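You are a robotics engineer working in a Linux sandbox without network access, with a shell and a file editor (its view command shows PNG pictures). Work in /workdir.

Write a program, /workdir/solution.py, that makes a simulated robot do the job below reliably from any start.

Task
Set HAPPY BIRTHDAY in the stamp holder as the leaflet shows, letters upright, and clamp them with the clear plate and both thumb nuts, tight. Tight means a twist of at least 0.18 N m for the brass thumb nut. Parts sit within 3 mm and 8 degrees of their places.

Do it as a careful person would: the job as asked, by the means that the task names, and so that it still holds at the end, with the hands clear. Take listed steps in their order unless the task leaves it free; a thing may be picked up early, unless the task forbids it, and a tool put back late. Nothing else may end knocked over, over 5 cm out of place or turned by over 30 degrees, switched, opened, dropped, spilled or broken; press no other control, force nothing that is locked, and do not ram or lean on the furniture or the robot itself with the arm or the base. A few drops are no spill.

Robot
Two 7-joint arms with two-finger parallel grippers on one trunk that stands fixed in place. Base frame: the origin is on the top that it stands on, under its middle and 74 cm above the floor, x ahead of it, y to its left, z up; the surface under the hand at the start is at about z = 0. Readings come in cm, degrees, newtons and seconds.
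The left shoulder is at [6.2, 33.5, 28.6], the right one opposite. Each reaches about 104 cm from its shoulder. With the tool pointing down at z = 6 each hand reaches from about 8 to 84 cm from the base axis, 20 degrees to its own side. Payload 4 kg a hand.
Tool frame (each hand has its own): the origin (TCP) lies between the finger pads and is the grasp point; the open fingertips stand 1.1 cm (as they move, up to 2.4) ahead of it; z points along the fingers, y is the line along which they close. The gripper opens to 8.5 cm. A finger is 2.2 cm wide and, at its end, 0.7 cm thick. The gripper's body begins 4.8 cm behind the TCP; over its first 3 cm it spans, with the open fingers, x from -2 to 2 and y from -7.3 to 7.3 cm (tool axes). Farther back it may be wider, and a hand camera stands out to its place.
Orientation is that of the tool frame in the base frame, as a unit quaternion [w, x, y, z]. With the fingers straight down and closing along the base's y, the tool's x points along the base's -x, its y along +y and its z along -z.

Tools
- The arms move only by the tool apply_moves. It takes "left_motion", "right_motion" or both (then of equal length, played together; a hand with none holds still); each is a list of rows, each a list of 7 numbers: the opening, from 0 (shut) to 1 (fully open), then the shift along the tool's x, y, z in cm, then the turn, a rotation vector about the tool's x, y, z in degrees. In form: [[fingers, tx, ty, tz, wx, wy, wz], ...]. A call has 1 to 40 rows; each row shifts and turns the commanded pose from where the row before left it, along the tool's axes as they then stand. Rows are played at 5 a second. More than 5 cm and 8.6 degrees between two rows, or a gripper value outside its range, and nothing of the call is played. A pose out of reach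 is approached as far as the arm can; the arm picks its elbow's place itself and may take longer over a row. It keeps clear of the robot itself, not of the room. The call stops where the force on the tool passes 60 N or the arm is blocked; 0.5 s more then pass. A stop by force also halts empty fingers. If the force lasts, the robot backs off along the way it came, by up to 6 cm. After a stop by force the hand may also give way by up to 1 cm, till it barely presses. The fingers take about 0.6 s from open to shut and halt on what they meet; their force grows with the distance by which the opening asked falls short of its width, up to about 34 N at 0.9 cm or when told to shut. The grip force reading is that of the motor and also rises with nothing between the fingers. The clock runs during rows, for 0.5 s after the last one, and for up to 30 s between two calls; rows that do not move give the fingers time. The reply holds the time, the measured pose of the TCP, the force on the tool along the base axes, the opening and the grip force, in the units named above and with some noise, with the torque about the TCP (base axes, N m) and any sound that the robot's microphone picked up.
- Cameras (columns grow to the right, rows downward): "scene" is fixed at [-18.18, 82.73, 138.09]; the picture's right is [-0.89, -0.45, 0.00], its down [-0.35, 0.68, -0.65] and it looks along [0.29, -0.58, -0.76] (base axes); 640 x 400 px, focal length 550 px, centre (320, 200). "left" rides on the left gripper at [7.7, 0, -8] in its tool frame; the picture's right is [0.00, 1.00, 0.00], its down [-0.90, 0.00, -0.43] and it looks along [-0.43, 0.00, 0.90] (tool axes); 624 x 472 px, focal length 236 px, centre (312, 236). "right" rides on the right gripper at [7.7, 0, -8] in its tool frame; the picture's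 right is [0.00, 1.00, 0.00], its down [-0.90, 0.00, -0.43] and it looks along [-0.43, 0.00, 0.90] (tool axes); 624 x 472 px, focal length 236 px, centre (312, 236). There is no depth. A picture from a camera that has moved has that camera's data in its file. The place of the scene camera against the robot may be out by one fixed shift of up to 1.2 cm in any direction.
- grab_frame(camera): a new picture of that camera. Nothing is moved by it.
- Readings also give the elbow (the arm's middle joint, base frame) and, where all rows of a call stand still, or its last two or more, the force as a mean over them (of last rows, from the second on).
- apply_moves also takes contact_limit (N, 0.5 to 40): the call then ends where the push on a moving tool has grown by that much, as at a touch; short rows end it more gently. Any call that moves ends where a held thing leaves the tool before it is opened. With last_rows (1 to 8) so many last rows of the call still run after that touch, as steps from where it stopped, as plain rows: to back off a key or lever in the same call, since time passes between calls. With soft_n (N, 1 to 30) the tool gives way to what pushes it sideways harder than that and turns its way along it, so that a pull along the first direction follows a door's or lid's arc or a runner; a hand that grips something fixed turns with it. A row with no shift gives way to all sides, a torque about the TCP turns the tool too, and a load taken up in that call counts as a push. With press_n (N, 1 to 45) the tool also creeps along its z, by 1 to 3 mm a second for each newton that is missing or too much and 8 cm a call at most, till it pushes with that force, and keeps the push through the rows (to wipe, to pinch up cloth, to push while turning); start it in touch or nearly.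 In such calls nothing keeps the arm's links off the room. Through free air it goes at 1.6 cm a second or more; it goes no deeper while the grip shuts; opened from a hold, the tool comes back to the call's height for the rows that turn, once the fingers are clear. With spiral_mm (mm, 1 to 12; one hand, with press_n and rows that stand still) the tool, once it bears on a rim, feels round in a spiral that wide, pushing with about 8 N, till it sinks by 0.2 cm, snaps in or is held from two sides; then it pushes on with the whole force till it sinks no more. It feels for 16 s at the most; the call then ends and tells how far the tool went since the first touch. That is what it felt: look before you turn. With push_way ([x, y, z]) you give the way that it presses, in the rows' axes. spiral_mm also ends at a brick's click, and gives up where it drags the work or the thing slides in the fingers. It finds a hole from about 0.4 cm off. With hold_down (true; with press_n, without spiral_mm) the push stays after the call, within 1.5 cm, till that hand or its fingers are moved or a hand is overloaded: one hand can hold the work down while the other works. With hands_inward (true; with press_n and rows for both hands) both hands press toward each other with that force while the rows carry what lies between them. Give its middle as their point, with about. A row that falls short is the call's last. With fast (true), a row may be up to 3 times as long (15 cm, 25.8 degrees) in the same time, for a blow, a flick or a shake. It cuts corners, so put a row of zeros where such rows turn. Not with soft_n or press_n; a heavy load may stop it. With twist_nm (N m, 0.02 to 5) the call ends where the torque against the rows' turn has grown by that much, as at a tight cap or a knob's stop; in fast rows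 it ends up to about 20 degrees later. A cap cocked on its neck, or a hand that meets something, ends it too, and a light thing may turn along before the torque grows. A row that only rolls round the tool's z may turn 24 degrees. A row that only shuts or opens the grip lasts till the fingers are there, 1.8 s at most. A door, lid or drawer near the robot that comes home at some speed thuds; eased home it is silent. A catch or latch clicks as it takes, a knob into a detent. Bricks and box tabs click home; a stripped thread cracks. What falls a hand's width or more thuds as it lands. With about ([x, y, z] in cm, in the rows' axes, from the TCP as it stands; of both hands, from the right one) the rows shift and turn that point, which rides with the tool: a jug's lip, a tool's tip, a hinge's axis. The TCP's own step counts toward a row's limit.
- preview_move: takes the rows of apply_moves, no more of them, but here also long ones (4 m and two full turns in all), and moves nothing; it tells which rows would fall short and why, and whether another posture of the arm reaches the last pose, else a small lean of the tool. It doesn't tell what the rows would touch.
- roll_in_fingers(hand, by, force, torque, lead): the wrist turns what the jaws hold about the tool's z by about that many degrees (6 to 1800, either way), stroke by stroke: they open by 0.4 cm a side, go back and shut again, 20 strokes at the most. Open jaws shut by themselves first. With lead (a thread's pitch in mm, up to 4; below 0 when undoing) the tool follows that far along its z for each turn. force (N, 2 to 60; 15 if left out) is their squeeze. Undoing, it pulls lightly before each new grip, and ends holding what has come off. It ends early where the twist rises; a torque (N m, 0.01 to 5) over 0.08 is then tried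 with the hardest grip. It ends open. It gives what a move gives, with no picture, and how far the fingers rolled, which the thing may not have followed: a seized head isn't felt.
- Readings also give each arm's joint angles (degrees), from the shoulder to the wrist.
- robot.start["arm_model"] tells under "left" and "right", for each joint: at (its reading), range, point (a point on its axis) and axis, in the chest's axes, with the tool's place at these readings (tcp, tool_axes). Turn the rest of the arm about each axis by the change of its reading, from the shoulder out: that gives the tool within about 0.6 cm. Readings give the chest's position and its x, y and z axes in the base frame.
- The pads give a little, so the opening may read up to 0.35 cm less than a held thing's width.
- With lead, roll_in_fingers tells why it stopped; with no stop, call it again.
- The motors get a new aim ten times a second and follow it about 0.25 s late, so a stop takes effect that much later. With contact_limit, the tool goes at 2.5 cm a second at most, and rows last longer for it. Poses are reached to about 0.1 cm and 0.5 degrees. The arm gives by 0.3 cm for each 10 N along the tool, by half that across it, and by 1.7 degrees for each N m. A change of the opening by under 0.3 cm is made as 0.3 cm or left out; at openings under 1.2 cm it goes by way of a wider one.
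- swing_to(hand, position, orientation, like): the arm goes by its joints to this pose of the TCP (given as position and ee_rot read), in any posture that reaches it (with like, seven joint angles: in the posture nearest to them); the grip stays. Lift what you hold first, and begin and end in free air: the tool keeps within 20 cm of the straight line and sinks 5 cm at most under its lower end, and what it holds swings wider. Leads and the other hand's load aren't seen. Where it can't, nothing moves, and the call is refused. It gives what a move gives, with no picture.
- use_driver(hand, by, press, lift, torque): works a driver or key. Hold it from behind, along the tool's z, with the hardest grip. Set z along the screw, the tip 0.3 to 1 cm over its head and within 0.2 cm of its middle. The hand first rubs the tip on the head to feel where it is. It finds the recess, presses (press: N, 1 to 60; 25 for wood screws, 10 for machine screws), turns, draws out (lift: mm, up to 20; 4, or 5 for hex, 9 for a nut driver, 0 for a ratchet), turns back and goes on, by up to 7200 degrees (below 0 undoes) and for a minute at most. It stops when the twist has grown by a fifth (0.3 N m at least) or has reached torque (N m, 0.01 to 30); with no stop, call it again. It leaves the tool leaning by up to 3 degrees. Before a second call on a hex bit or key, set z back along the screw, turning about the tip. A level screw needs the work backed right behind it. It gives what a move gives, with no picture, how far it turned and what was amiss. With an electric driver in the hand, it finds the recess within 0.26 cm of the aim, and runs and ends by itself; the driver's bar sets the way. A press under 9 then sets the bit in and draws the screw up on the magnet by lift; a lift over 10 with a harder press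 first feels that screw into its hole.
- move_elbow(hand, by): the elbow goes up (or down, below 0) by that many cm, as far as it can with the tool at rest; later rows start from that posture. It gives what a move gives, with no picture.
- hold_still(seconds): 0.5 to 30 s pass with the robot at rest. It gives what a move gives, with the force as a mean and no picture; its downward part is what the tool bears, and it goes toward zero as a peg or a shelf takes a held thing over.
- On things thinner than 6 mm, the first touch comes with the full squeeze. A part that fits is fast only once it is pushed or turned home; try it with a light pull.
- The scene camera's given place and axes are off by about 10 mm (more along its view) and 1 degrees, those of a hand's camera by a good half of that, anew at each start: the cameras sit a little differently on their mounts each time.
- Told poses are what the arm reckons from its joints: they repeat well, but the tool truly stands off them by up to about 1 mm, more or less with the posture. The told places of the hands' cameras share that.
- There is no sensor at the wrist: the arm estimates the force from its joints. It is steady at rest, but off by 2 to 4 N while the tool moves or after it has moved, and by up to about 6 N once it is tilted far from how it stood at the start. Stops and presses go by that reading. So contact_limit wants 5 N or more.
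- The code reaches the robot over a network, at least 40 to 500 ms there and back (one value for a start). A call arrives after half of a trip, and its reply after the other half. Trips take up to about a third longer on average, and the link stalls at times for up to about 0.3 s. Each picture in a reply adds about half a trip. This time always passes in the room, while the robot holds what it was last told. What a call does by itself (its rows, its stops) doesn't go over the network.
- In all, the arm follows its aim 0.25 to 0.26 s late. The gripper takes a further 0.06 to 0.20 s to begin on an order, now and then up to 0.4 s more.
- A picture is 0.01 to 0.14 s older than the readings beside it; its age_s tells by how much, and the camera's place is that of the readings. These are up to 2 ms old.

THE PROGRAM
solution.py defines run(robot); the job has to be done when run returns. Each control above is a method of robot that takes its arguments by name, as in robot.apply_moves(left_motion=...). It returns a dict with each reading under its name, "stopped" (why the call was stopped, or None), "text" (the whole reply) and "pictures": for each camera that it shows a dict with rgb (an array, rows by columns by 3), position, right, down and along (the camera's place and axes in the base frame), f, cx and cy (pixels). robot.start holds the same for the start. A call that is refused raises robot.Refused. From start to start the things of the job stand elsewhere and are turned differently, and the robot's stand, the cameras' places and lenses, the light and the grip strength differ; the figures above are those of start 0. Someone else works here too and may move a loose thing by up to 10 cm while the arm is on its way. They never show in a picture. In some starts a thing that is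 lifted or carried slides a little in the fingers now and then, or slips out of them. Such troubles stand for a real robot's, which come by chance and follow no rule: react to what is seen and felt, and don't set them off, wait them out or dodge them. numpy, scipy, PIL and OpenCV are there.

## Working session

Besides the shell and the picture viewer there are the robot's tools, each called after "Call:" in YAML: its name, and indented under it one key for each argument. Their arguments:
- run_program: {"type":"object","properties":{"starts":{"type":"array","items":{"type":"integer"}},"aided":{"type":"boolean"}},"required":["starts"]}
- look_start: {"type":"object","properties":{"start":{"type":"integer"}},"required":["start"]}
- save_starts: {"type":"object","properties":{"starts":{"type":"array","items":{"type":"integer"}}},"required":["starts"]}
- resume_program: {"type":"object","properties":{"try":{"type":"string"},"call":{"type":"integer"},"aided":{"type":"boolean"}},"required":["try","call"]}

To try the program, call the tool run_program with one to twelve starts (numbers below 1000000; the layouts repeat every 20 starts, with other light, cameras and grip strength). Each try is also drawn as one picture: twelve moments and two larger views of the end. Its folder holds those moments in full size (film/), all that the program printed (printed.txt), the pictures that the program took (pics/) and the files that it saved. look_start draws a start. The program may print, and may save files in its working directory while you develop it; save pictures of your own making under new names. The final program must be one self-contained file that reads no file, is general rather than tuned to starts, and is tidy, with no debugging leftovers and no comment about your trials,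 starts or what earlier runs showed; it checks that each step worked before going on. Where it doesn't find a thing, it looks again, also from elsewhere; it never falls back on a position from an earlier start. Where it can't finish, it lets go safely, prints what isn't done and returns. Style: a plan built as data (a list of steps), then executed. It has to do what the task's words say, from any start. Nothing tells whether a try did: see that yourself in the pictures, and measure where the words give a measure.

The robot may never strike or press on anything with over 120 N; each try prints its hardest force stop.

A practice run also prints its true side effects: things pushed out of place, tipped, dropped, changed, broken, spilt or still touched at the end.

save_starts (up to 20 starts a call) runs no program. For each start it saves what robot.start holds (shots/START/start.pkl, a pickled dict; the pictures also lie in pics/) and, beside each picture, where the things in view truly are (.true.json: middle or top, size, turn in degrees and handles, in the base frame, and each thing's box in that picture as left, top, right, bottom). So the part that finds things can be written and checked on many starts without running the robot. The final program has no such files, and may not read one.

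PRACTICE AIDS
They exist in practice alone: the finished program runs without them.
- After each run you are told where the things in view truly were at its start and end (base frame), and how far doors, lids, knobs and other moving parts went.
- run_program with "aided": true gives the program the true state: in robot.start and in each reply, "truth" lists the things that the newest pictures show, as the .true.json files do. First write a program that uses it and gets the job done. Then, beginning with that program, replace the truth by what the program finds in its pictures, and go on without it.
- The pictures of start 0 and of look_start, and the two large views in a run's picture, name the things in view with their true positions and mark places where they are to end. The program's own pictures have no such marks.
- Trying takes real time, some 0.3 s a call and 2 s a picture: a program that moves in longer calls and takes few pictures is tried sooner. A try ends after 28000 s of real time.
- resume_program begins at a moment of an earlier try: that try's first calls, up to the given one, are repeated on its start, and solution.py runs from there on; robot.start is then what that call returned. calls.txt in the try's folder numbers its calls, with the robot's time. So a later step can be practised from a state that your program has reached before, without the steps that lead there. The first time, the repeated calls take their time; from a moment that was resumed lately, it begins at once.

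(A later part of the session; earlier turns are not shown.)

```bash
cd /workdir
cat lg.sh; cat rl.py; grep -n "^==" runs/013_start3/log.txt | sed -n 18,28p; awk '/== check the text/,/== run down the right/' runs/013_start3/log.txt | cut -c1-230
```

```text
#!/bin/bash
# lg.sh run from to [width]
awk -v a=$2 -v b=$3 '($1+0>=a && $1+0<=b){p=1} ($1+0>b){p=0} p' runs/$1/log.txt | grep -v " PIC " | sed -e 's/<set_letter//; s/<way_to_slot//; s/ fast=True//; s/contact_limit/cl/; s/; the commanded pose is now the measured one//; s/stopped in row/STOP/; s/ (right hand)//; s/ (left hand)//' | sed -e "s/head pan[^]]*] *|*//; s/hardest press.*far: [0-9]*//; s/the force on the tool changed.*got/touch/; s/look_from<//" | cut -c1-${4:-260}
"""load the pictures of a run made with dev_proxy"""
import pickle,glob,sys,os,time,json,types
from PIL import Image
exec(''.join(open(f).read() for f in sorted(glob.glob('/workdir/src/*.py'))+['/workdir/dev_proxy.py']))
def save(ims,cols,f='/workdir/pics/tmp.png'):
    ims=[np.clip(i if i.ndim==3 else np.dstack([i]*3),0,255).astype(np.uint8) for i in ims]
    h=max(i.shape[0] for i in ims);w=max(i.shape[1] for i in ims)
    W=np.zeros((h*((len(ims)+cols-1)//cols),w*cols,3),np.uint8)
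    for k,i in enumerate(ims): W[(k//cols)*h:(k//cols)*h+i.shape[0],(k%cols)*w:(k%cols)*w+i.shape[1]]=i
    Image.fromarray(W).save(f)
def shots(d,who=None,ns=None):
    d='/workdir/runs/'+d; M=pickle.load(open(d+'/meta.pkl','rb'))['meta']
    files=[f for f in sorted(glob.glob(d+'/pics/*.png'),key=lambda f:int(os.path.basename(f).split('_')[0])) if not os.path.basename(f).startswith('000')][-len(M):]
    assert len(files)==len(M),(len(files),len(M))
    for m,f in zip(M,files):
        if (who and who not in m['who']) or (ns and m['n'] not in ns): continue
        j=json.load(open(f[:-3]+'json')); j['rgb']=np.array(Image.open(f).convert('RGB'))
        mount,load,bench,holder=loads(m['state'])
        yield types.SimpleNamespace(n=m['n'],who=m['who'],view=View(m['hand'],j,m['gap'],mount),load=load,bench=bench,holder=holder,truth=m['truth'],file=f,pic=j)
def crop(v,p,size=70,z=3):
    u=v.project(np.asarray(p)); im=cv2.resize(cv2.getRectSubPix(v.rgb,(size,size),tuple(map(float,u))),None,fx=z,fy=z,interpolation=cv2.INTER_CUBIC)
    return im,(lambda P:((v.project(P)-u+size/2)*z))
def draw(im,to,boxes,col=(0,255,0)):
    for b in boxes:
        c=to(b.corners())
        for i in range(8):
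            for k in (1,2,4):
                if not i&k: cv2.line(im,tuple(np.round(c[i]).astype(int).tolist()),tuple(np.round(c[i|k]).astype(int).tolist()),col,1)
204:== set letter 13, Y try 0 after call 218 cpu 20
228:== check the text try 0 after call 243 cpu 22
234:== lay the plate over the studs try 0 after call 248 cpu 23
248:== run down the left nut try 0 after call 262 cpu 24
308:== run down the right nut try 0 after call 322 cpu 28
330:== run down the right nut try 1 after call 343 cpu 29
351:== run down the right nut try 2 after call 363 cpu 31
372:== run down the right nut try 3 after call 383 cpu 32
393:== run down the right nut try 4 after call 403 cpu 33
414:== run down the right nut try 5 after call 423 cpu 35
435:== run down the right nut try 6 after call 443 cpu 37
== check the text try 0 after call 243 cpu 22
244 t441.1 mv travel<check_letters right=6 fast=True -> [21.95, 6.43, 11.08] y90.6 l0.4 r0.1 g8.53 F [1.3, -2.2, 2.3]  J 61 31 -10 106 7 44 16
245 PIC right look<letter_faults<check_letters 64
246 t444.9 mv park<travel<check_letters right=10 fast=True -> [39.03, -30.08, 16.24] y70.0 l0.2 r0.1 g8.53 F [2.0, 0.2, -0.3]  J 9 15 5 120 -1 46 67
247 t448.0 mv travel<check_letters left=11 fast=True -> [21.81, 9.39, 11.16] y-89.7 l0.0 r0.0 g8.53 F [1.3, 0.5, -0.1]  J 31 20 -30 131 18 33 14
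248 PIC left look<letter_faults<check_letters 65
== lay the plate over the studs try 0 after call 248 cpu 23
249 t452.1 mv park<take<lay_plate left=12 fast=True -> [39.07, 46.1, 16.27] y-70.5 l-0.1 r0.3 g8.53 F [0.9, -0.1, 0.2]  J -31 18 -11 116 5 47 87
251 t455.2 mv travel<take<lay_plate right=9 fast=True -> [33.65, 8.11, 9.21] y89.7 l0.1 r0.1 g3.37 F [1.7, -1.6, 1.2]  J 52 39 -6 93 5 48 30
252 PIC right look<look<take<lay_plate 66
253 t458.4 mv take<lay_plate right=5 contact_limit=9 -> [33.43, 7.94, 5.76] y90.2 l-0.2 r-0.3 g3.37 F [3.3, -1.5, 0.4]  J 52 42 -6 96 6 42 29
254 t459.7 mv grip<take<lay_plate right=1 -> [33.43, 7.95, 5.78] y90.2 l-0.2 r-0.2 g1.80 F [3.2, -1.5, 0.3]  J 52 42 -6 96 6 42 29
255 t461.4 mv take<lay_plate right=3 contact_limit=20 -> [33.46, 7.94, 7.89] y90.2 l-0.2 r-0.2 g1.80 F [2.4, -0.5, -0.7]  J 52 40 -6 95 6 45 29
256 t463.9 mv travel<bring<lay_plate right=8 -> [33.45, 7.93, 8.72] y90.2 l-0.1 r-0.2 g1.80 F [1.7, -1.3, -0.2]  J 52 39 -6 94 5 46 30
257 PIC right look<bring<lay_plate 67
258 t467.4 mv travel<bring<lay_plate right=9 -> [21.94, 7.74, 12.22] y90.2 l-0.4 r0.1 g1.80 F [2.4, -1.1, -1.2]  J 63 30 -8 104 5 46 17
259 PIC right look<bring<lay_plate 68
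260 t472.1 mv lower<seat<lay_plate right=13 contact_limit=7 -> [22.0, 7.85, 9.11] y90.2 l-0.3 r-0.0 g1.80 F [2.5, -2.0, -0.4] stopped in row 13 (right hand): the force on the tool changed by as much as was asked; the commanded pos
261 t473.6 mv grip<release<lay_plate right=1 -> [21.93, 7.78, 9.11] y90.2 l-0.3 r-0.0 g3.43 F [3.2, -2.6, -0.4]  J 64 33 -6 106 5 41 17
262 t475.2 mv release<lay_plate right=4 -> [21.94, 7.78, 12.53] y90.2 l-0.3 r-0.0 g3.43 F [1.1, -1.2, -0.3]  J 64 30 -7 104 5 46 17
== run down the left nut try 0 after call 262 cpu 24
264 t479.2 mv travel<take<start_nut<turn_nut right=10 fast=True -> [39.68, 4.15, 7.57] y30.2 l0.2 r0.3 g4.05 F [1.0, -1.6, 1.5]  J 53 41 9 93 -9 46 -10
265 PIC right look<look<take<start_nut<turn_nut 69
266 t482.3 mv take<start_nut<turn_nut right=5 contact_limit=9 -> [39.69, 4.09, 4.22] y30.1 l0.1 r-0.2 g4.05 F [3.4, -0.4, 1.8]  J 53 44 9 95 -9 42 -10
267 t483.6 mv grip<take<start_nut<turn_nut right=1 -> [39.77, 4.19, 4.27] y30.1 l0.0 r-0.1 g2.58 F [2.4, -0.7, 1.8]  J 53 44 9 94 -9 42 -10
268 t485.3 mv take<start_nut<turn_nut right=3 contact_limit=20 -> [39.73, 4.14, 6.25] y30.3 l0.1 r-0.2 g2.58 F [1.7, -0.7, -0.8]  J 53 42 9 94 -8 45 -10
269 t488.4 mv travel<bring<start_nut<turn_nut right=11 -> [21.81, 17.76, 12.01] y30.3 l-0.1 r-0.0 g2.58 F [2.6, -2.7, 0.0]  J 77 40 8 84 -6 56 -37
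270 PIC right look<bring<start_nut<turn_nut 70
271 t492.2 mv lower<seat<start_nut<turn_nut right=9 contact_limit=7 -> [21.94, 17.84, 9.61] y30.3 l-0.2 r-0.1 g2.58 F [3.1, 0.9, 1.6] stopped in row 9 (right hand): the force on the tool changed by as much as was asked; the comman
272 t493.6 mv grip<release<start_nut<turn_nut right=1 -> [21.94, 17.84, 9.6] y30.3 l-0.2 r-0.1 g4.05 F [2.2, 0.1, 1.2]  J 78 42 9 86 -8 53 -36
273 t495.3 mv release<start_nut<turn_nut right=4 -> [21.9, 17.79, 13.06] y30.3 l-0.3 r0.1 g4.05 F [2.3, -2.3, 1.2]  J 78 40 9 84 -7 57 -37
274 t499.2 mv park<travel<measure_nut<turn_nut right=15 fast=True -> [39.27, -29.96, 16.05] y69.9 l0.1 r0.3 g4.05 F [0.7, 0.0, 1.6]  J 12 15 9 120 -4 46 69
275 t502.5 mv travel<measure_nut<turn_nut left=12 fast=True -> [21.97, 17.82, 13.0] y-44.8 l0.2 r-0.2 g4.22 F [0.5, -0.4, 0.4]  J 17 9 -29 140 7 33 -7
276 PIC left look<measure_nut<turn_nut 71
277 t505.5 mv turn_nut left=6 contact_limit=9 -> [21.89, 17.8, 9.73] y-44.3 l0.1 r0.3 g4.22 F [1.0, -0.7, 0.6]  J 23 15 -24 143 16 24 -17
278 t565.1 roll_in_fingers screw<turn_nut by=1800 lead=1.25 torque=0.08 -> [22.07, 17.88, 9.52] y45.9 l0.4 r-0.4 g4.15 F [-0.1, -0.2, 0.1] fingers rolled: 810.0 | strokes: 5 J -7 72 -108 142 66 86 176
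279 t566.3 move_elbow raise_elbow<turn_nut by=15 -> [22.06, 17.88, 9.52] y45.9 l0.4 r-0.4 g4.15 F [-0.1, -0.2, 0.1]  J -7 72 -108 142 66 86 176
280 t567.6 mv turn_nut left=2 -> [22.03, 17.89, 12.59] y45.8 l0.3 r-0.4 g4.15 F [0.8, 0.7, 1.1]  J -6 74 -117 140 60 94 175
281 t568.8 move_elbow raise_elbow<travel<measure_nut<turn_nut by=15 -> [22.04, 17.87, 12.57] y45.8 l0.3 r-0.4 g4.15 F [0.8, 0.7, 1.1]  J -6 74 -117 140 60 94 175
282 t570.3 mv travel<measure_nut<turn_nut left=3 fast=True -> [22.11, 17.84, 13.98] y58.4 l0.2 r-0.6 g4.15 F [0.2, -0.8, 0.2]  J -7 71 -118 138 57 92 165
283 t572.0 move_elbow raise_elbow<travel<measure_nut<turn_nut by=15 -> [22.1, 17.83, 13.98] y58.2 l0.2 r-0.6 g4.15 F [0.4, -0.1, -0.3]  J -14 59 -109 138 57 79 175
284 t573.6 mv travel<measure_nut<turn_nut left=3 fast=True -> [22.0, 17.85, 14.01] y96.3 l0.3 r-0.4 g4.15 F [0.5, 0.4, 0.8]  J -17 50 -102 138 54 69 145
285 t575.9 move_elbow raise_elbow<travel<measure_nut<turn_nut by=15 -> [22.03, 17.86, 14.0] y96.3 l0.2 r-0.5 g4.15 F [-0.1, 1.0, -0.1]  J -22 26 -84 138 38 45 174
286 t577.4 mv travel<measure_nut<turn_nut left=3 fast=True -> [22.03, 17.8, 14.02] y135.5 l0.2 r-0.2 g4.15 F [0.9, -0.1, -0.3]  J -18 17 -72 138 26 40 150
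287 t580.1 move_elbow raise_elbow<travel<measure_nut<turn_nut by=15 -> [22.01, 17.81, 14.02] y135.3 l0.2 r-0.2 g4.15 F [0.0, 0.0, -0.2]  J 19 6 -26 139 5 36 175
288 t586.9 mv travel<measure_nut<turn_nut left=29 fast=True -> [21.92, 17.88, 13.0] y-44.4 l0.4 r-0.0 g4.15 F [0.8, -0.2, 0.8]  J 37 7 -7 140 2 33 -1
289 PIC left look<measure_nut<turn_nut 72
290 t590.0 mv turn_nut left=6 contact_limit=9 -> [22.08, 17.87, 9.4] y-44.4 l-0.1 r-0.1 g4.15 F [0.6, 0.4, -0.4]  J 38 14 -6 144 4 22 -3
291 t662.0 roll_in_fingers screw<turn_nut by=1800 lead=1.25 torque=0.08 -> [22.1, 17.87, 9.07] y55.0 l0.0 r-0.3 g4.11 F [0.6, -0.1, 0.1] fingers rolled: 980.0 | strokes: 6 J -10 59 -96 143 66 69 175
292 t663.1 move_elbow raise_elbow<turn_nut by=15 -> [22.1, 17.87, 9.07] y55.0 l0.0 r-0.3 g4.11 F [0.6, -0.1, 0.1]  J -10 59 -96 143 66 69 175
293 t664.4 mv turn_nut left=2 -> [22.16, 17.94, 12.1] y55.0 l0.0 r-0.3 g4.11 F [0.4, -0.7, 0.1]  J -11 62 -106 140 60 79 176
294 t665.6 move_elbow raise_elbow<travel<measure_nut<turn_nut by=15 -> [22.15, 17.93, 12.09] y55.0 l0.0 r-0.3 g4.11 F [0.4, -0.6, 0.2]  J -11 62 -106 140 60 79 176
295 t667.2 mv travel<measure_nut<turn_nut left=3 fast=True -> [22.13, 17.86, 14.01] y68.2 l0.0 r-0.4 g4.11 F [0.7, -0.2, 0.9]  J -13 60 -109 138 57 80 165
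296 t668.9 move_elbow raise_elbow<travel<measure_nut<turn_nut by=15 -> [22.12, 17.86, 14.01] y68.2 l0.0 r-0.3 g4.11 F [0.6, -0.3, 0.0]  J -18 49 -101 138 54 67 175
297 t670.4 mv travel<measure_nut<turn_nut left=3 fast=True -> [22.16, 17.87, 13.99] y108.8 l0.0 r-0.2 g4.11 F [1.1, 0.0, 0.2]  J -21 38 -93 138 48 56 146
298 t672.6 move_elbow raise_elbow<travel<measure_nut<turn_nut by=15 -> [22.17, 17.88, 13.99] y108.6 l-0.1 r-0.3 g4.11 F [0.5, 0.6, 0.3]  J -19 19 -75 138 30 41 173
299 t674.1 mv travel<measure_nut<turn_nut left=3 fast=True -> [22.06, 17.86, 14.02] y144.3 l-0.2 r-0.5 g4.11 F [1.1, -0.5, -0.8]  J -12 14 -64 138 21 38 147
300 t675.7 move_elbow raise_elbow<travel<measure_nut<turn_nut by=15 -> [22.05, 17.88, 14.02] y144.0 l-0.2 r-0.5 g4.11 F [1.1, -0.3, 0.1]  J -3 10 -51 138 14 37 157
301 t682.2 mv travel<measure_nut<turn_nut left=28 fast=True -> [22.1, 17.83, 12.98] y-44.0 l-0.2 r-0.2 g4.11 F [1.5, 0.5, 0.4]  J 22 8 -22 140 5 33 -5
302 PIC left look<measure_nut<turn_nut 73
303 t685.5 mv turn_nut left=6 contact_limit=9 -> [22.1, 17.9, 9.15] y-44.0 l-0.2 r-0.2 g4.11 F [0.1, 0.2, -0.3]  J 27 16 -18 144 13 22 -13
304 t757.4 roll_in_fingers screw<turn_nut by=1800 lead=1.25 torque=0.08 -> [22.12, 17.89, 8.84] y55.8 l0.2 r-0.1 g4.11 F [0.2, 0.2, 0.4] fingers rolled: 980.0 | strokes: 6 J -11 58 -94 143 67 68 175
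305 t758.5 move_elbow raise_elbow<turn_nut by=15 -> [22.12, 17.89, 8.84] y55.8 l0.2 r-0.1 g4.11 F [0.1, 0.2, 0.4]  J -11 58 -94 143 67 68 175
306 t759.8 mv turn_nut left=2 -> [22.11, 17.91, 11.79] y55.8 l0.3 r-0.3 g4.11 F [0.8, 0.4, 0.1]  J -12 62 -105 140 61 77 175
307 t761.0 move_elbow raise_elbow<travel<measure_nut<turn_nut by=15 -> [22.12, 17.91, 11.78] y55.8 l0.2 r-0.1 g4.11 F [0.8, 0.3, 0.2]  J -12 62 -105 140 61 77 175
308 t762.5 mv travel<measure_nut<turn_nut left=3 fast=True -> [22.08, 17.93, 14.01] y69.0 l0.1 r0.1 g4.11 F [0.0, 0.2, -0.2]  J -13 60 -109 138 56 79 165
309 t764.2 move_elbow raise_elbow<travel<measure_nut<turn_nut by=15 -> [22.13, 17.91, 14.01] y68.8 l0.1 r-0.1 g4.11 F [0.9, 0.6, 0.5]  J -18 49 -101 138 53 67 175
310 t766.5 mv travel<measure_nut<turn_nut left=3 fast=True -> [22.07, 17.91, 13.97] y109.4 l0.1 r0.2 g4.11 F [1.1, -0.5, -0.4]  J -21 38 -93 138 48 56 146
311 t768.7 move_elbow raise_elbow<travel<measure_nut<turn_nut by=15 -> [22.08, 17.91, 13.99] y109.3 l0.1 r0.1 g4.11 F [0.4, -0.7, 0.2]  J -19 18 -73 138 27 40 175
312 t770.3 mv travel<measure_nut<turn_nut left=3 fast=True -> [22.04, 17.94, 13.98] y138.1 l0.3 r-0.5 g4.11 F [0.4, 0.2, 0.4]  J -15 14 -67 138 23 38 152
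313 t771.8 move_elbow raise_elbow<travel<measure_nut<turn_nut by=15 -> [22.03, 17.93, 13.98] y137.9 l0.3 r-0.5 g4.11 F [0.9, -0.3, 1.1]  J -9 11 -59 138 17 37 159
314 t778.6 mv travel<measure_nut<turn_nut left=29 fast=True -> [22.1, 17.83, 13.01] y-44.0 l0.1 r-0.1 g4.11 F [0.3, 0.5, 0.0]  J 20 8 -25 139 6 33 -6
315 PIC left look<measure_nut<turn_nut 74
316 t782.0 mv turn_nut left=7 contact_limit=9 -> [22.04, 17.94, 8.62] y-44.0 l0.1 r-0.3 g4.11 F [0.4, -0.1, 0.8]  J 26 17 -20 144 15 21 -16
317 t817.5 roll_in_fingers screw<turn_nut by=1800 lead=1.25 torque=0.08 -> [22.11, 17.8, 8.34] y116.4 l0.3 r-0.0 g4.11 F [1.3, 0.7, -0.9] fingers rolled: 402.0 | strokes: 4 | stopped: the twist at the wrist rose to the torque aske
318 t819.9 move_elbow raise_elbow<turn_nut by=15 -> [22.1, 17.81, 8.34] y116.4 l0.3 r-0.0 g4.11 F [0.2, 0.3, 0.9]  J 9 22 -42 144 38 24 159
319 t821.4 mv turn_nut left=3 -> [22.1, 17.75, 11.42] y116.3 l0.3 r-0.2 g4.11 F [1.2, -0.5, 0.6]  J -5 19 -58 141 30 32 166
320 t822.9 move_elbow raise_elbow<travel<measure_nut<turn_nut by=15 -> [22.08, 17.77, 11.34] y116.4 l0.3 r-0.0 g4.11 F [1.3, -0.2, 0.6]  J 2 16 -49 141 24 31 173
321 t828.5 mv travel<measure_nut<turn_nut left=23 fast=True -> [22.04, 17.96, 12.95] y-44.0 l0.1 r-0.3 g4.11 F [2.0, 0.3, 0.5]  J 20 8 -25 140 6 33 -6
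322 PIC left look<measure_nut<turn_nut 75
== run down the right nut try 0 after call 322 cpu 28
```

View /workdir/runs/013_start3/film.png

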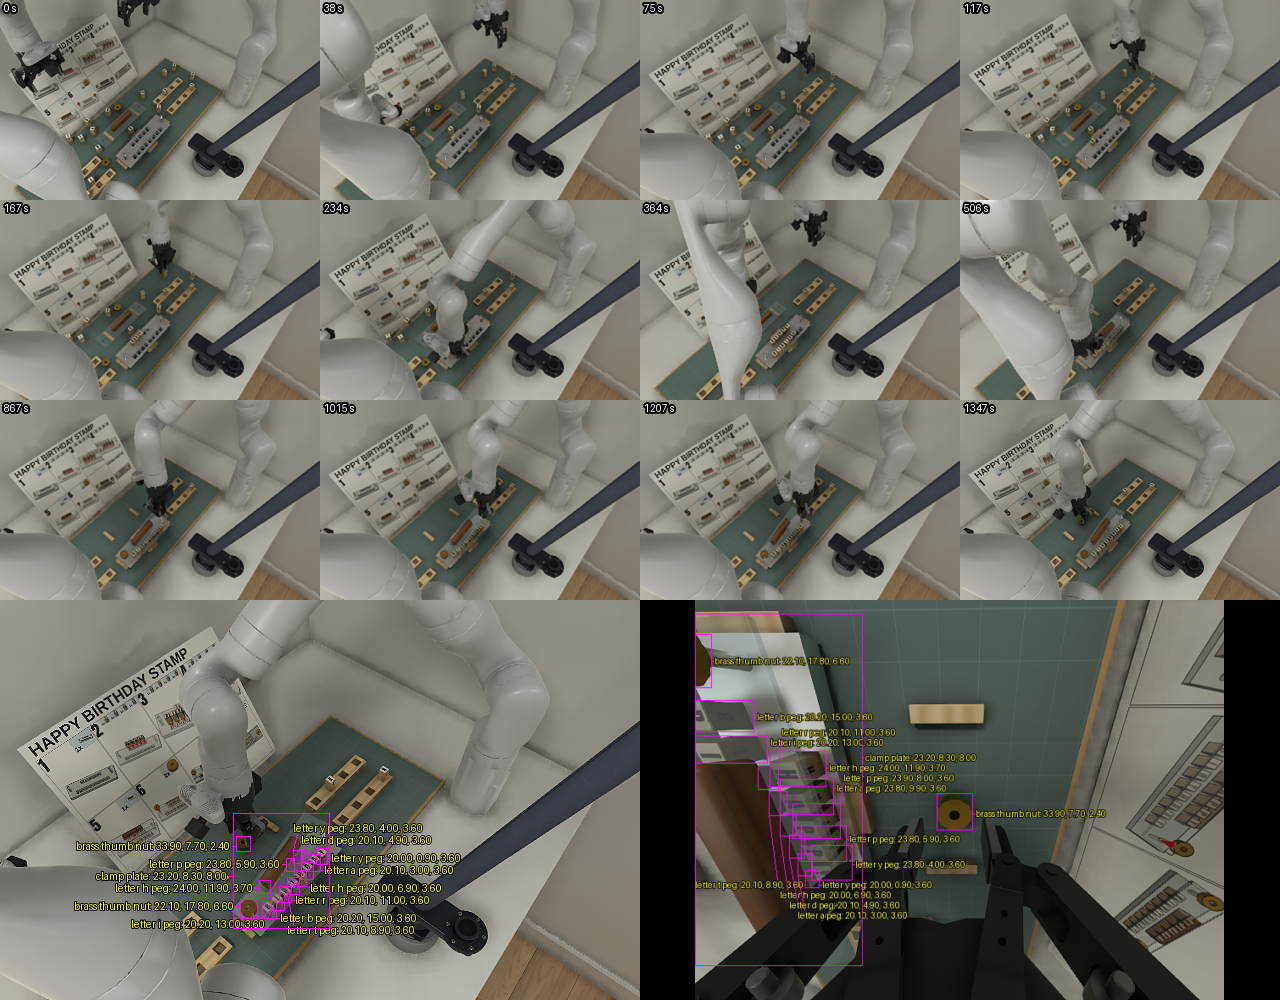

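```bash
cd /workdir && cat t_tr.py; for s in 3 9 7; do echo start $s; python3 t_tr.py 013_start$s "clamp plate" | tail -12; done
```

```text
from rl import *
d=sys.argv[1]; name=sys.argv[2]; last=None
for s in shots(d):
    T=[(t['centre'],t['yaw'],t['tilt']) for t in s.truth if name in t['name']]
    if T!=last and T: print(s.n,s.view.hand[0],s.who[:30],T)
    last=T or last
start 3
383 r look<look<put_down<recover [([22.7, 8.3, 8.1], -87.0, 10)]
399 r look<bring<put_down<recover [([23.2, 8.3, 8.0], -84.0, 9)]
403 r look<look<put_down<recover [([23.2, 8.3, 8.0], -84.0, 10)]
411 r look<bring<start_nut<turn_nut [([23.2, 8.3, 8.1], -84.0, 10)]
419 r look<bring<put_down<recover [([23.2, 8.3, 8.0], -84.0, 10)]
423 r look<look<put_down<recover [([23.2, 8.3, 8.1], -84.0, 10)]
439 r look<bring<put_down<recover [([23.2, 8.3, 8.0], -84.0, 10)]
451 r look<bring<start_nut<turn_nut [([23.2, 8.3, 8.0], -83.0, 10)]
459 r look<bring<put_down<recover [([23.2, 8.3, 8.0], -84.0, 10)]
471 r look<bring<start_nut<turn_nut [([23.2, 8.3, 8.1], -84.0, 10)]
479 r look<bring<put_down<recover [([23.2, 8.2, 8.0], -84.0, 10)]
483 r look<look<put_down<recover [([23.2, 8.3, 8.0], -84.0, 10)]
start 9
288 r look<bring<lay_plate [([33.5, -2.0, 6.9], -90.0, 0)]
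290 r look<bring<lay_plate [([22.0, -2.0, 10.5], -90.0, 0)]
297 l look<look<take<start_nut<turn_ [([22.0, -2.0, 7.3], -90.0, 0)]
307 l look<measure_nut<turn_nut [([21.9, -2.0, 7.3], -90.0, 0)]
329 l look<measure_nut<turn_nut [([22.0, -2.0, 7.3], -90.0, 0)]
339 l look<measure_nut<turn_nut [([22.1, -1.8, 7.8], -90.0, 6)]
344 l look<measure_nut<turn_nut [([26.8, -0.4, 7.5], -61.0, 13)]
368 r look<measure_nut<turn_nut [([27.3, -0.2, 7.4], -58.0, 13)]
380 r look<measure_nut<turn_nut [([29.5, 1.6, 6.4], -42.0, 19)]
385 r look<measure_nut<turn_nut [([30.2, 2.5, 6.0], -35.0, 19)]
393 l look<measure_nut<turn_nut [([30.8, 3.5, 5.2], -29.0, 19)]
401 r look<measure_nut<turn_nut [([30.8, 3.4, 5.2], -29.0, 19)]
start 7
338 l look<measure_nut<turn_nut [([22.2, -1.7, 8.0], -90.0, 8)]
343 l look<measure_nut<turn_nut [([22.3, -1.6, 8.3], -90.0, 12)]
352 r look<bring<start_nut<turn_nut [([22.4, -1.6, 8.3], -90.0, 12)]
360 r look<bring<put_down<recover [([22.3, -1.6, 8.3], -91.0, 12)]
381 l look<bring<put_down<recover [([22.1, -1.6, 8.2], -92.0, 12)]
385 l look<look<put_down<recover [([22.1, -1.6, 8.2], -92.0, 11)]
461 l look<bring<put_down<recover [([22.2, -1.6, 8.2], -92.0, 11)]
481 l look<bring<put_down<recover [([22.2, -1.7, 8.1], -91.0, 11)]
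485 l look<look<put_down<recover [([22.2, -1.7, 8.2], -91.0, 11)]
493 l look<bring<start_nut<turn_nut [([22.2, -1.6, 8.2], -91.0, 11)]
501 l look<bring<put_down<recover [([22.2, -1.7, 8.1], -92.0, 11)]
505 l look<look<put_down<recover [([22.2, -1.7, 8.2], -92.0, 11)]
```

```bash
cd /workdir && for s in 9 0 17 7; do echo start $s; grep -B1 roll_in runs/013_start$s/log.txt | grep -v "^--" | sed -e 's/screw<turn_nut by=1800 lead=1.25//; s/contact_limit=9//; s/roll_in_fingers/ROLL/; s/the twist at the wrist rose to the torque asked for/TORQUE/' | cut -c1-250; done; grep -h -i "rolled" runs/00[2-7]_start*/printed.txt | cut -c1-200 | head -20
```

```text
start 9
308 t506.5 mv turn_nut left=6  -> [21.91, 7.82, 9.61] y-58.7 l0.3 r0.2 g4.32 F [0.0, -1.1, -0.2]  J 32 24 -33 130 25 32 -26
309 t566.2 ROLL  torque=0.08 -> [21.99, 7.89, 9.37] y71.2 l0.6 r-0.0 g4.11 F [1.6, -0.3, 0.9] fingers rolled: 770.0 | strokes: 5 J 6 51 -80 130 62 59 164
320 t586.4 mv turn_nut left=6  -> [21.98, 7.88, 9.43] y-58.6 l0.1 r-0.1 g4.11 F [0.5, -0.3, -0.2]  J 56 21 -2 131 1 29 0
321 t650.0 ROLL  torque=0.08 -> [22.13, 7.94, 9.06] y70.9 l0.6 r0.3 g4.03 F [-0.2, -0.4, -1.0] fingers rolled: 950.0 | strokes: 6 J 7 48 -76 130 60 55 167
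330 t666.6 mv turn_nut left=6  -> [22.08, 7.84, 9.02] y-58.6 l0.1 r-0.2 g4.03 F [-0.4, -0.7, 1.2]  J 46 22 -14 130 11 28 -10
331 t733.4 ROLL  torque=0.08 -> [22.01, 7.9, 8.6] y71.3 l0.6 r-0.1 g4.00 F [0.7, -1.1, -1.1] fingers rolled: 950.0 | strokes: 6 J 8 49 -76 130 62 55 165
340 t750.4 mv turn_nut left=7  -> [21.92, 8.02, 8.56] y-58.5 l-0.2 r-0.1 g4.32 F [-0.4, 0.2, -1.8]  J 47 22 -13 132 11 27 -10
341 t808.9 ROLL  torque=0.08 -> [22.02, 7.89, 8.33] y-158.0 l0.6 r-0.2 g4.00 F [1.2, -0.7, -0.7] fingers rolled: 511.0 | strokes: 6 | stopped: TORQUE J 26 29 -43 130 38 33 60
359 t839.4 mv turn_nut right=6  -> [21.86, -11.79, 9.63] y53.4 l0.2 r0.1 g4.32 F [-0.7, 0.9, 1.5]  J 69 18 20 137 -13 28 15
360 t903.9 ROLL  torque=0.08 -> [21.92, -11.79, 9.26] y-166.6 l-0.1 r-0.5 g4.16 F [0.0, 1.0, 1.4] fingers rolled: 940.0 | strokes: 6 J 96 25 57 138 -40 34 -173
369 t920.0 mv turn_nut right=6  -> [21.92, -11.86, 9.23] y53.5 l0.0 r-0.3 g4.16 F [0.7, 1.1, 1.0]  J 67 18 18 137 -12 26 14
370 t989.4 ROLL  torque=0.08 -> [21.95, -11.8, 8.93] y-166.8 l-0.0 r-0.6 g4.21 F [0.1, 0.8, 1.0] fingers rolled: 940.0 | strokes: 6 J 95 26 57 138 -42 34 -172
381 t1008.7 mv turn_nut right=7  -> [21.86, -11.86, 9.02] y53.6 l-0.2 r-0.2 g4.21 F [0.3, 1.4, 2.3]  J 65 18 14 137 -10 25 12
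382 t1037.9 ROLL  torque=0.08 -> [21.87, -11.81, 8.9] y-23.2 l-0.1 r-0.1 g4.29 F [0.7, 1.0, 0.1] fingers rolled: 233.0 | strokes: 4 | stopped: TORQUE J 77 20 30 138 -22 27 -52
389 t1051.7 mv turn_nut left=7  -> [21.92, 7.78, 8.48] y-58.3 l0.3 r0.2 g4.32 F [1.0, 0.4, -0.2]  J 41 24 -21 131 18 28 -19
390 t1063.5 ROLL  torque=0.3 -> [21.92, 7.93, 8.54] y-71.0 l-0.2 r-0.0 g4.16 F [1.5, 1.0, 1.1] fingers rolled: 11.0 | strokes: 2 | stopped: TORQUE J 38 24 -25 131 21 28 -9
397 t1076.2 mv turn_nut right=7  -> [21.93, -11.93, 8.77] y53.4 l-0.0 r0.3 g4.29 F [-0.4, 1.1, 1.3]  J 66 19 17 138 -14 25 16
398 t1089.4 ROLL  torque=0.3 -> [21.91, -11.83, 8.7] y20.7 l0.0 r0.0 g4.21 F [0.1, 0.8, 0.6] fingers rolled: 21.0 | strokes: 2 | stopped: TORQUE J 73 20 26 138 -20 26 -10
start 0
371 t537.8 mv turn_nut left=6  -> [26.96, 2.79, 9.73] y-56.3 l0.3 r-0.3 g4.28 F [0.7, -0.3, 0.6]  J 42 28 -17 118 13 37 -11
372 t604.3 ROLL  torque=0.08 -> [27.01, 2.85, 9.45] y83.8 l0.1 r-0.6 g4.12 F [0.9, -1.3, 0.4] fingers rolled: 940.0 | strokes: 6 J 11 50 -72 118 59 59 163
381 t617.9 mv turn_nut left=6  -> [27.0, 2.84, 9.38] y-55.9 l0.1 r-0.1 g4.12 F [0.0, -2.0, 1.5]  J 56 27 1 119 0 35 2
382 t681.3 ROLL  torque=0.08 -> [27.08, 2.82, 9.19] y83.7 l-0.2 r-0.5 g4.16 F [1.3, -1.5, 1.3] fingers rolled: 940.0 | strokes: 6 J 12 49 -69 117 57 58 165
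391 t695.2 mv turn_nut left=6  -> [27.03, 2.87, 9.07] y-55.9 l0.2 r-0.3 g4.16 F [-0.8, -0.8, -0.2]  J 55 27 0 119 -1 34 2
392 t764.5 ROLL  torque=0.08 -> [26.98, 2.86, 8.77] y83.7 l0.4 r-0.6 g4.16 F [-0.1, -1.4, 1.7] fingers rolled: 940.0 | strokes: 6 J 12 49 -69 118 58 57 164
401 t778.3 mv turn_nut left=7  -> [26.88, 2.97, 8.56] y-55.9 l0.2 r-0.4 g4.16 F [0.8, -0.8, -0.1]  J 55 28 1 119 -1 33 3
402 t814.7 ROLL  torque=0.08 -> [27.04, 2.83, 8.56] y166.9 l0.2 r-0.0 g4.20 F [0.3, -1.4, 1.6] fingers rolled: 362.0 | strokes: 4 | stopped: TORQUE J 25 36 -43 118 38 41 101
start 17
266 t416.8 mv turn_nut left=6  -> [32.1, 2.76, 9.7] y-49.7 l0.2 r0.1 g4.25 F [-0.5, -1.1, 0.0]  J 49 29 0 112 0 38 1
267 t483.3 ROLL  torque=0.08 -> [32.08, 2.89, 9.44] y90.7 l0.6 r-0.4 g3.94 F [-0.5, -1.1, 0.6] fingers rolled: 940.0 | strokes: 6 J 8 49 -66 112 55 57 168
276 t497.4 mv turn_nut left=6  -> [32.1, 2.83, 9.43] y-49.8 l-0.0 r-0.1 g4.25 F [-0.2, -0.4, 1.0]  J 48 29 -2 113 1 38 0
277 t557.0 ROLL  torque=0.08 -> [32.08, 2.81, 9.15] y90.0 l0.5 r-0.2 g3.94 F [1.1, -0.9, 0.4] fingers rolled: 760.0 | strokes: 5 J 8 50 -66 112 56 58 169
286 t570.9 mv turn_nut left=6  -> [32.04, 2.86, 9.15] y-50.2 l0.2 r-0.2 g4.25 F [-0.7, -1.6, 0.1]  J 48 30 0 113 0 37 1
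287 t630.4 ROLL  torque=0.08 -> [32.05, 2.85, 8.85] y90.4 l-0.1 r-0.4 g3.94 F [0.3, 0.1, -0.1] fingers rolled: 760.0 | strokes: 5 J 8 50 -66 112 56 58 168
296 t644.8 mv turn_nut left=7  -> [31.95, 2.97, 8.72] y-49.9 l0.3 r0.0 g4.25 F [0.5, -1.0, -0.1]  J 48 30 -1 113 1 37 0
297 t709.4 ROLL  torque=0.08 -> [31.95, 2.87, 8.4] y-179.3 l-0.5 r-0.1 g3.94 F [-0.4, -0.4, -0.2] fingers rolled: 707.0 | strokes: 6 | stopped: TORQUE J 19 39 -44 112 38 45 94
start 7
307 t468.4 mv turn_nut left=6  -> [22.15, 7.76, 9.57] y-58.2 l-0.3 r0.0 g3.99 F [-1.2, 0.3, 0.6]  J 48 21 -12 130 9 29 -8
308 t532.1 ROLL  torque=0.08 -> [22.07, 7.79, 9.17] y71.8 l0.1 r0.3 g4.17 F [-2.1, -0.9, 2.2] fingers rolled: 950.0 | strokes: 6 J 8 49 -77 129 61 57 165
317 t547.6 mv turn_nut left=6  -> [22.07, 7.85, 9.24] y-58.5 l-0.1 r-0.1 g4.17 F [-1.0, 0.2, 2.3]  J 46 22 -13 130 10 29 -9
318 t614.3 ROLL  torque=0.08 -> [22.04, 7.8, 8.98] y71.9 l-0.1 r-1.1 g4.20 F [-3.5, 1.8, 0.9] fingers rolled: 950.0 | strokes: 6 J 9 48 -76 130 62 56 163
327 t630.5 mv turn_nut left=7  -> [22.07, 7.79, 8.94] y-58.4 l0.1 r-0.1 g4.20 F [-2.4, 0.4, 3.0]  J 50 22 -10 131 8 28 -7
328 t703.8 ROLL  torque=0.08 -> [22.11, 7.84, 8.61] y71.7 l-0.2 r0.0 g4.17 F [-0.5, 0.0, 1.3] fingers rolled: 950.0 | strokes: 6 J 9 48 -76 130 62 56 165
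339 t724.0 mv turn_nut left=7  -> [22.1, 7.92, 8.56] y-58.6 l-0.0 r-0.3 g4.17 F [-0.5, 0.8, 1.4]  J 57 22 1 132 -1 27 3
340 t754.4 ROLL  torque=0.08 -> [22.09, 7.85, 8.39] y-168.9 l-0.0 r0.1 g3.99 F [-1.4, 0.4, 2.1] fingers rolled: 327.0 | strokes: 4 | stopped: TORQUE J 29 27 -37 131 33 31 78
[26.97, 2.81, 9.41] [-0.002, -0.001, 1.0, 0.004] [22.8, 35.6, -45.9, 117.0, 37.4, 43.5, 87.9] 4.16 [0.5, 0.17, 0.0] 98.2 |fingers rolled: 720.0|strokes: 6
dict_keys(['stopped', 'text', 't', 'left_position', 'left_ee_rot', 'left_ft_force', 'left_mean force', 'left_moment', 'left_finger_gap', 'left_gripper_force', 'left_joint angles', 'left_elbow', 'right
[27.04, 2.77, 9.2] [0.003, 0.767, 0.641, 0.003] [11.3, 50.2, -70.9, 117.4, 58.6, 59.1, 167.4] 4.24 [0.13, 0.41, 0.05] 159.1 |fingers rolled: 820.0|strokes: 6
[27.02, 2.79, 9.12] [0.008, -0.227, 0.974, -0.004] [26.2, 33.7, -41.0, 118.4, 35.8, 40.1, 62.9] 4.12 [0.17, 0.08, 0.0] 224.3 |fingers rolled: 644.0|strokes: 6|stopped: the twist at the wrist rose to t
[27.02, 2.79, 9.11] [0.007, -0.22, 0.975, -0.002] [25.9, 33.9, -41.4, 118.2, 35.9, 40.4, 63.8] 3.93 [0.17, -0.06, -0.04] 235.9 |fingers rolled: 1.0|strokes: 2|stopped: the twist at the wrist rose to t
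[27.01, 2.78, 9.1] [0.006, -0.219, 0.976, -0.001] [25.9, 34.0, -41.5, 118.1, 35.8, 40.5, 64.0] 3.93 [0.1, 0.45, -0.13] 247.4 |fingers rolled: 0.0|strokes: 2|stopped: the twist at the wrist rose to the
```

```bash
cd /workdir && grep -l "rolled" runs/00*/printed.txt; f=$(grep -l rolled runs/00*/printed.txt | head -1); cut -c1-220 $f | tail -40; python3 t_tr.py 013_start9 "nut" | tail -16; python3 t_tr.py 013_start17 "plate" | sed -n 1,10p;  python3 t_tr.py 013_start17 "nut" | sed -n 1,40p | tail -12
```

```text
runs/007_start0/printed.txt
right go [ 35. -50.  30.] at [ 34.9  -50.08  29.95] err 0.14 0.26 stop None F [0.7, 1.1, 0.3] gap 8.53 pics [] t 2.3
[19.1, 6.1, 55.8, 104.0, -5.3, 72.8, -81.8] [11.0, -32.09, 70.38]
[19.2, 6.2, 55.8, 104.0, -5.2, 72.8, -82.0] [11.0, -32.09, 70.38] 3.2 
left go [38.5 -7.  12. ] at [38.48 -7.   12.02] err 0.03 0.18 stop None F [0.4, -0.6, 1.7] gap 3.89 pics [] t 6.3
left go [38.5 -7.   5.8] at [38.51 -6.98  5.82] err 0.03 0.18 stop None F [-0.5, -0.1, 0.7] gap 3.89 pics [] t 8.6
left go [38.5 -7.   5.8] at [38.51 -6.98  5.81] err 0.02 0.18 stop None F [-1.2, -0.3, 0.9] gap 1.81 pics [] t 9.8
left go [38.5 -7.  13. ] at [38.5  -7.01 13.08] err 0.08 0.18 stop None F [1.5, -0.4, -2.2] gap 1.81 pics [] t 11.5
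left go [27. -7. 13.] at [27.02 -6.95 13.01] err 0.05 0.27 stop None F [3.1, -0.8, 0.2] gap 1.81 pics [] t 13.6
left go [27.  -7.  11.6] at [26.93 -6.98 11.59] err 0.07 0.18 stop None F [1.1, -1.3, 0.2] gap 1.81 pics [] t 14.5
[([27.0, -7.0, 9.8], 0, -90.0, [8.1, 11.4])]
left go [27.  -7.   6.5] at [26.99 -7.04  6.69] err 0.19 0.18 stop None F [2.1, -2.5, 2.9] gap 1.81 pics [] t 19.8
[([27.0, -7.0, 4.9], 0, -90.0, [3.2, 6.5])]
left go [27.  -7.   6.5] at [26.97 -7.03  6.68] err 0.18 0.18 stop None F [2.0, -1.9, 1.5] gap 3.8 pics [] t 21.9
left go [27. -7. 16.] at [26.99 -6.99 16.14] err 0.14 0.18 stop None F [1.3, -0.1, -0.1] gap 3.8 pics [] t 23.2
[([27.0, -7.0, 4.9], 0, -90.0, [3.2, 6.5])]
left go [46.8 -5.3 14. ] at [46.84 -5.3  14.  ] err 0.04 0.26 stop None F [2.3, -1.1, 1.3] gap 4.2 pics [] t 26.3
left go [46.8  -5.3   4.25] at [46.83 -5.32  4.28] err 0.05 0.16 stop None F [-0.1, -0.5, 0.1] gap 4.2 pics [] t 28.3
left go [46.8  -5.3   4.25] at [46.81 -5.31  4.29] err 0.04 0.16 stop None F [-0.1, -0.3, 0.2] gap 2.79 pics [] t 30.2
left go [46.8 -5.3 14. ] at [46.8  -5.31 14.08] err 0.08 0.23 stop None F [1.4, -1.3, -2.0] gap 2.79 pics [] t 31.4
left go [27.   2.8 14. ] at [27.05  2.73 14.1 ] err 0.13 0.16 stop None F [0.9, -1.9, 1.4] gap 2.79 pics [] t 33.8
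left go [27.   2.8 11. ] at [27.05  2.78 11.02] err 0.06 0.16 stop None F [0.9, -2.3, 0.5] gap 2.79 pics [] t 34.6
left go [27.   2.8  9. ] at [27.03  2.78  9.62] err 0.62 0.20 stop stopped in row 13 (left hand): the force on the tool changed by as much as was asked; the commanded pose now lies on the row's line, as far along as the 
[([27.0, 2.8, 7.7], 0, -175.0, [6.8, 8.5]), ([46.7, -12.4, 2.4], 0, -154.0, [1.5, 3.2])]
[26.97, 2.81, 9.41] [-0.002, -0.001, 1.0, 0.004] [22.8, 35.6, -45.9, 117.0, 37.4, 43.5, 87.9] 4.16 [0.5, 0.17, 0.0] 98.2 |fingers rolled: 720.0|strokes: 6
[([27.0, 2.8, 7.4], 0, -174.0, [6.6, 8.3]), ([46.7, -12.4, 2.4], 0, -154.0, [1.5, 3.2])]
dict_keys(['stopped', 'text', 't', 'left_position', 'left_ee_rot', 'left_ft_force', 'left_mean force', 'left_moment', 'left_finger_gap', 'left_gripper_force', 'left_joint angles', 'left_elbow', 'right_position', 'right_e
[27.04, 2.77, 9.2] [0.003, 0.767, 0.641, 0.003] [11.3, 50.2, -70.9, 117.4, 58.6, 59.1, 167.4] 4.24 [0.13, 0.41, 0.05] 159.1 |fingers rolled: 820.0|strokes: 6
[([27.1, 2.8, 7.2], 0, 92.0, [6.3, 8.0]), ([46.7, -12.4, 2.4], 0, -154.0, [1.5, 3.2])]
[27.02, 2.79, 9.12] [0.008, -0.227, 0.974, -0.004] [26.2, 33.7, -41.0, 118.4, 35.8, 40.1, 62.9] 4.12 [0.17, 0.08, 0.0] 224.3 |fingers rolled: 644.0|strokes: 6|stopped: the twist at the wrist rose to the torque asked for
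[([27.1, 2.8, 6.9], 0, -175.0, [6.1, 7.8]), ([46.7, -12.4, 2.4], 0, -154.0, [1.5, 3.2])]
[27.02, 2.79, 9.11] [0.007, -0.22, 0.975, -0.002] [25.9, 33.9, -41.4, 118.2, 35.9, 40.4, 63.8] 3.93 [0.17, -0.06, -0.04] 235.9 |fingers rolled: 1.0|strokes: 2|stopped: the twist at the wrist rose to the torque asked for
[([27.1, 2.8, 6.9], 0, -176.0, [6.1, 7.8]), ([46.7, -12.4, 2.4], 0, -154.0, [1.5, 3.2])]
[27.01, 2.78, 9.1] [0.006, -0.219, 0.976, -0.001] [25.9, 34.0, -41.5, 118.1, 35.8, 40.5, 64.0] 3.93 [0.1, 0.45, -0.13] 247.4 |fingers rolled: 0.0|strokes: 2|stopped: the twist at the wrist rose to the torque asked for
[([27.1, 2.8, 6.9], 0, -176.0, [6.1, 7.8]), ([46.7, -12.4, 2.4], 0, -154.0, [1.5, 3.2])]
4 l look<find_holder [([36.5, 17.0, 2.4], -90.0, 0), ([33.6, -22.1, 2.4], -135.0, 0)]
302 l look<bring<start_nut<turn_nut [([21.8, 7.8, 10.1], -89.0, 1), ([33.6, -22.1, 2.4], -135.0, 0)]
307 l look<measure_nut<turn_nut [([22.0, 7.8, 7.7], -89.0, 0), ([33.6, -22.1, 2.4], -135.0, 0)]
319 l look<measure_nut<turn_nut [([22.0, 7.8, 7.4], -131.0, 0), ([33.6, -22.1, 2.4], -135.0, 0)]
329 l look<measure_nut<turn_nut [([22.1, 7.8, 7.1], 3.0, 0), ([33.6, -22.1, 2.4], -135.0, 0)]
339 l look<measure_nut<turn_nut [([22.0, 7.9, 6.8], 139.0, 0), ([33.6, -22.1, 2.4], -135.0, 0)]
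344 l look<measure_nut<turn_nut [([22.0, 7.9, 6.6], -45.0, 0), ([33.6, -22.1, 2.4], -135.0, 0)]
353 r look<bring<start_nut<turn_nut [([22.0, 7.9, 6.6], -45.0, 0), ([21.8, -11.8, 10.2], -135.0, 0)]
358 r look<measure_nut<turn_nut [([22.0, 7.8, 6.6], -45.0, 0), ([21.9, -11.8, 7.7], -135.0, 0)]
368 r look<measure_nut<turn_nut [([22.0, 7.8, 6.6], -45.0, 0), ([21.9, -11.8, 7.3], 3.0, 0)]
380 r look<measure_nut<turn_nut [([22.0, 7.8, 6.6], -45.0, 0), ([21.9, -11.8, 7.0], 140.0, 0)]
385 r look<measure_nut<turn_nut [([22.0, 7.8, 6.6], -45.0, 0), ([21.9, -11.8, 6.9], -125.0, 0)]
393 l look<measure_nut<turn_nut [([22.0, 7.8, 6.6], -46.0, 0), ([21.9, -11.8, 6.9], -125.0, 0)]
401 r look<measure_nut<turn_nut [([22.0, 7.7, 6.6], -46.0, 0), ([21.9, -11.9, 6.9], -135.0, 0)]
5 l look<find_holder [([43.5, -7.0, 4.0], -90.0, 0)]
247 l look<bring<lay_plate [([43.5, -7.0, 6.9], -90.0, 0)]
249 l look<bring<lay_plate [([32.0, -7.0, 10.5], -90.0, 0)]
255 l look<look<take<start_nut<turn_ [([32.0, -7.0, 7.3], -90.0, 0)]
265 l look<measure_nut<turn_nut [([32.1, -6.9, 7.3], -90.0, 0)]
275 l look<measure_nut<turn_nut [([32.0, -6.9, 7.3], -90.0, 0)]
295 l look<measure_nut<turn_nut [([32.1, -6.8, 7.6], -90.0, 4)]
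300 l look<measure_nut<turn_nut [([32.7, -6.5, 8.3], -86.0, 13)]
327 l look<bring<start_nut<turn_nut [([32.8, -6.5, 8.3], -86.0, 13)]
335 l look<bring<put_down<recover [([32.9, -6.5, 8.2], -85.0, 12)]
397 r look<bring<start_nut<turn_nut [([32.0, -16.6, 10.2], 83.0, 0), ([32.0, 2.8, 6.6], -62.0, 0)]
405 r look<bring<put_down<recover [([47.9, -20.7, 5.9], 98.0, 4), ([32.0, 2.8, 6.6], -64.0, 0)]
409 r look<look<put_down<recover [([48.0, -20.7, 2.4], 98.0, 0), ([32.0, 2.8, 6.6], -64.0, 0)]
417 r look<bring<start_nut<turn_nut [([32.0, -16.8, 10.1], 98.0, 0), ([32.0, 2.8, 6.6], -64.0, 0)]
425 r look<bring<put_down<recover [([46.0, -21.1, 5.7], 82.0, 10), ([32.0, 2.8, 6.6], -62.0, 0)]
429 r look<look<put_down<recover [([45.9, -21.1, 2.4], 82.0, 0), ([32.0, 2.8, 6.6], -62.0, 0)]
437 r look<bring<start_nut<turn_nut [([32.0, -16.7, 10.1], 83.0, 0), ([32.0, 2.8, 6.6], -62.0, 0)]
445 r look<bring<put_down<recover [([43.0, -6.9, 5.9], 97.0, 1), ([32.0, 2.8, 6.6], -63.0, 0)]
449 r look<look<put_down<recover [([43.1, -6.9, 2.4], 98.0, 0), ([32.0, 2.8, 6.6], -63.0, 0)]
457 r look<bring<start_nut<turn_nut [([32.0, -16.8, 10.1], 97.0, 0), ([32.0, 2.8, 6.6], -63.0, 0)]
465 r look<bring<put_down<recover [([48.1, -20.9, 5.6], 83.0, 9), ([32.0, 2.8, 6.6], -62.0, 0)]
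469 r look<look<put_down<recover [([47.9, -21.0, 2.4], 83.0, 0), ([32.0, 2.8, 6.6], -62.0, 0)]
```

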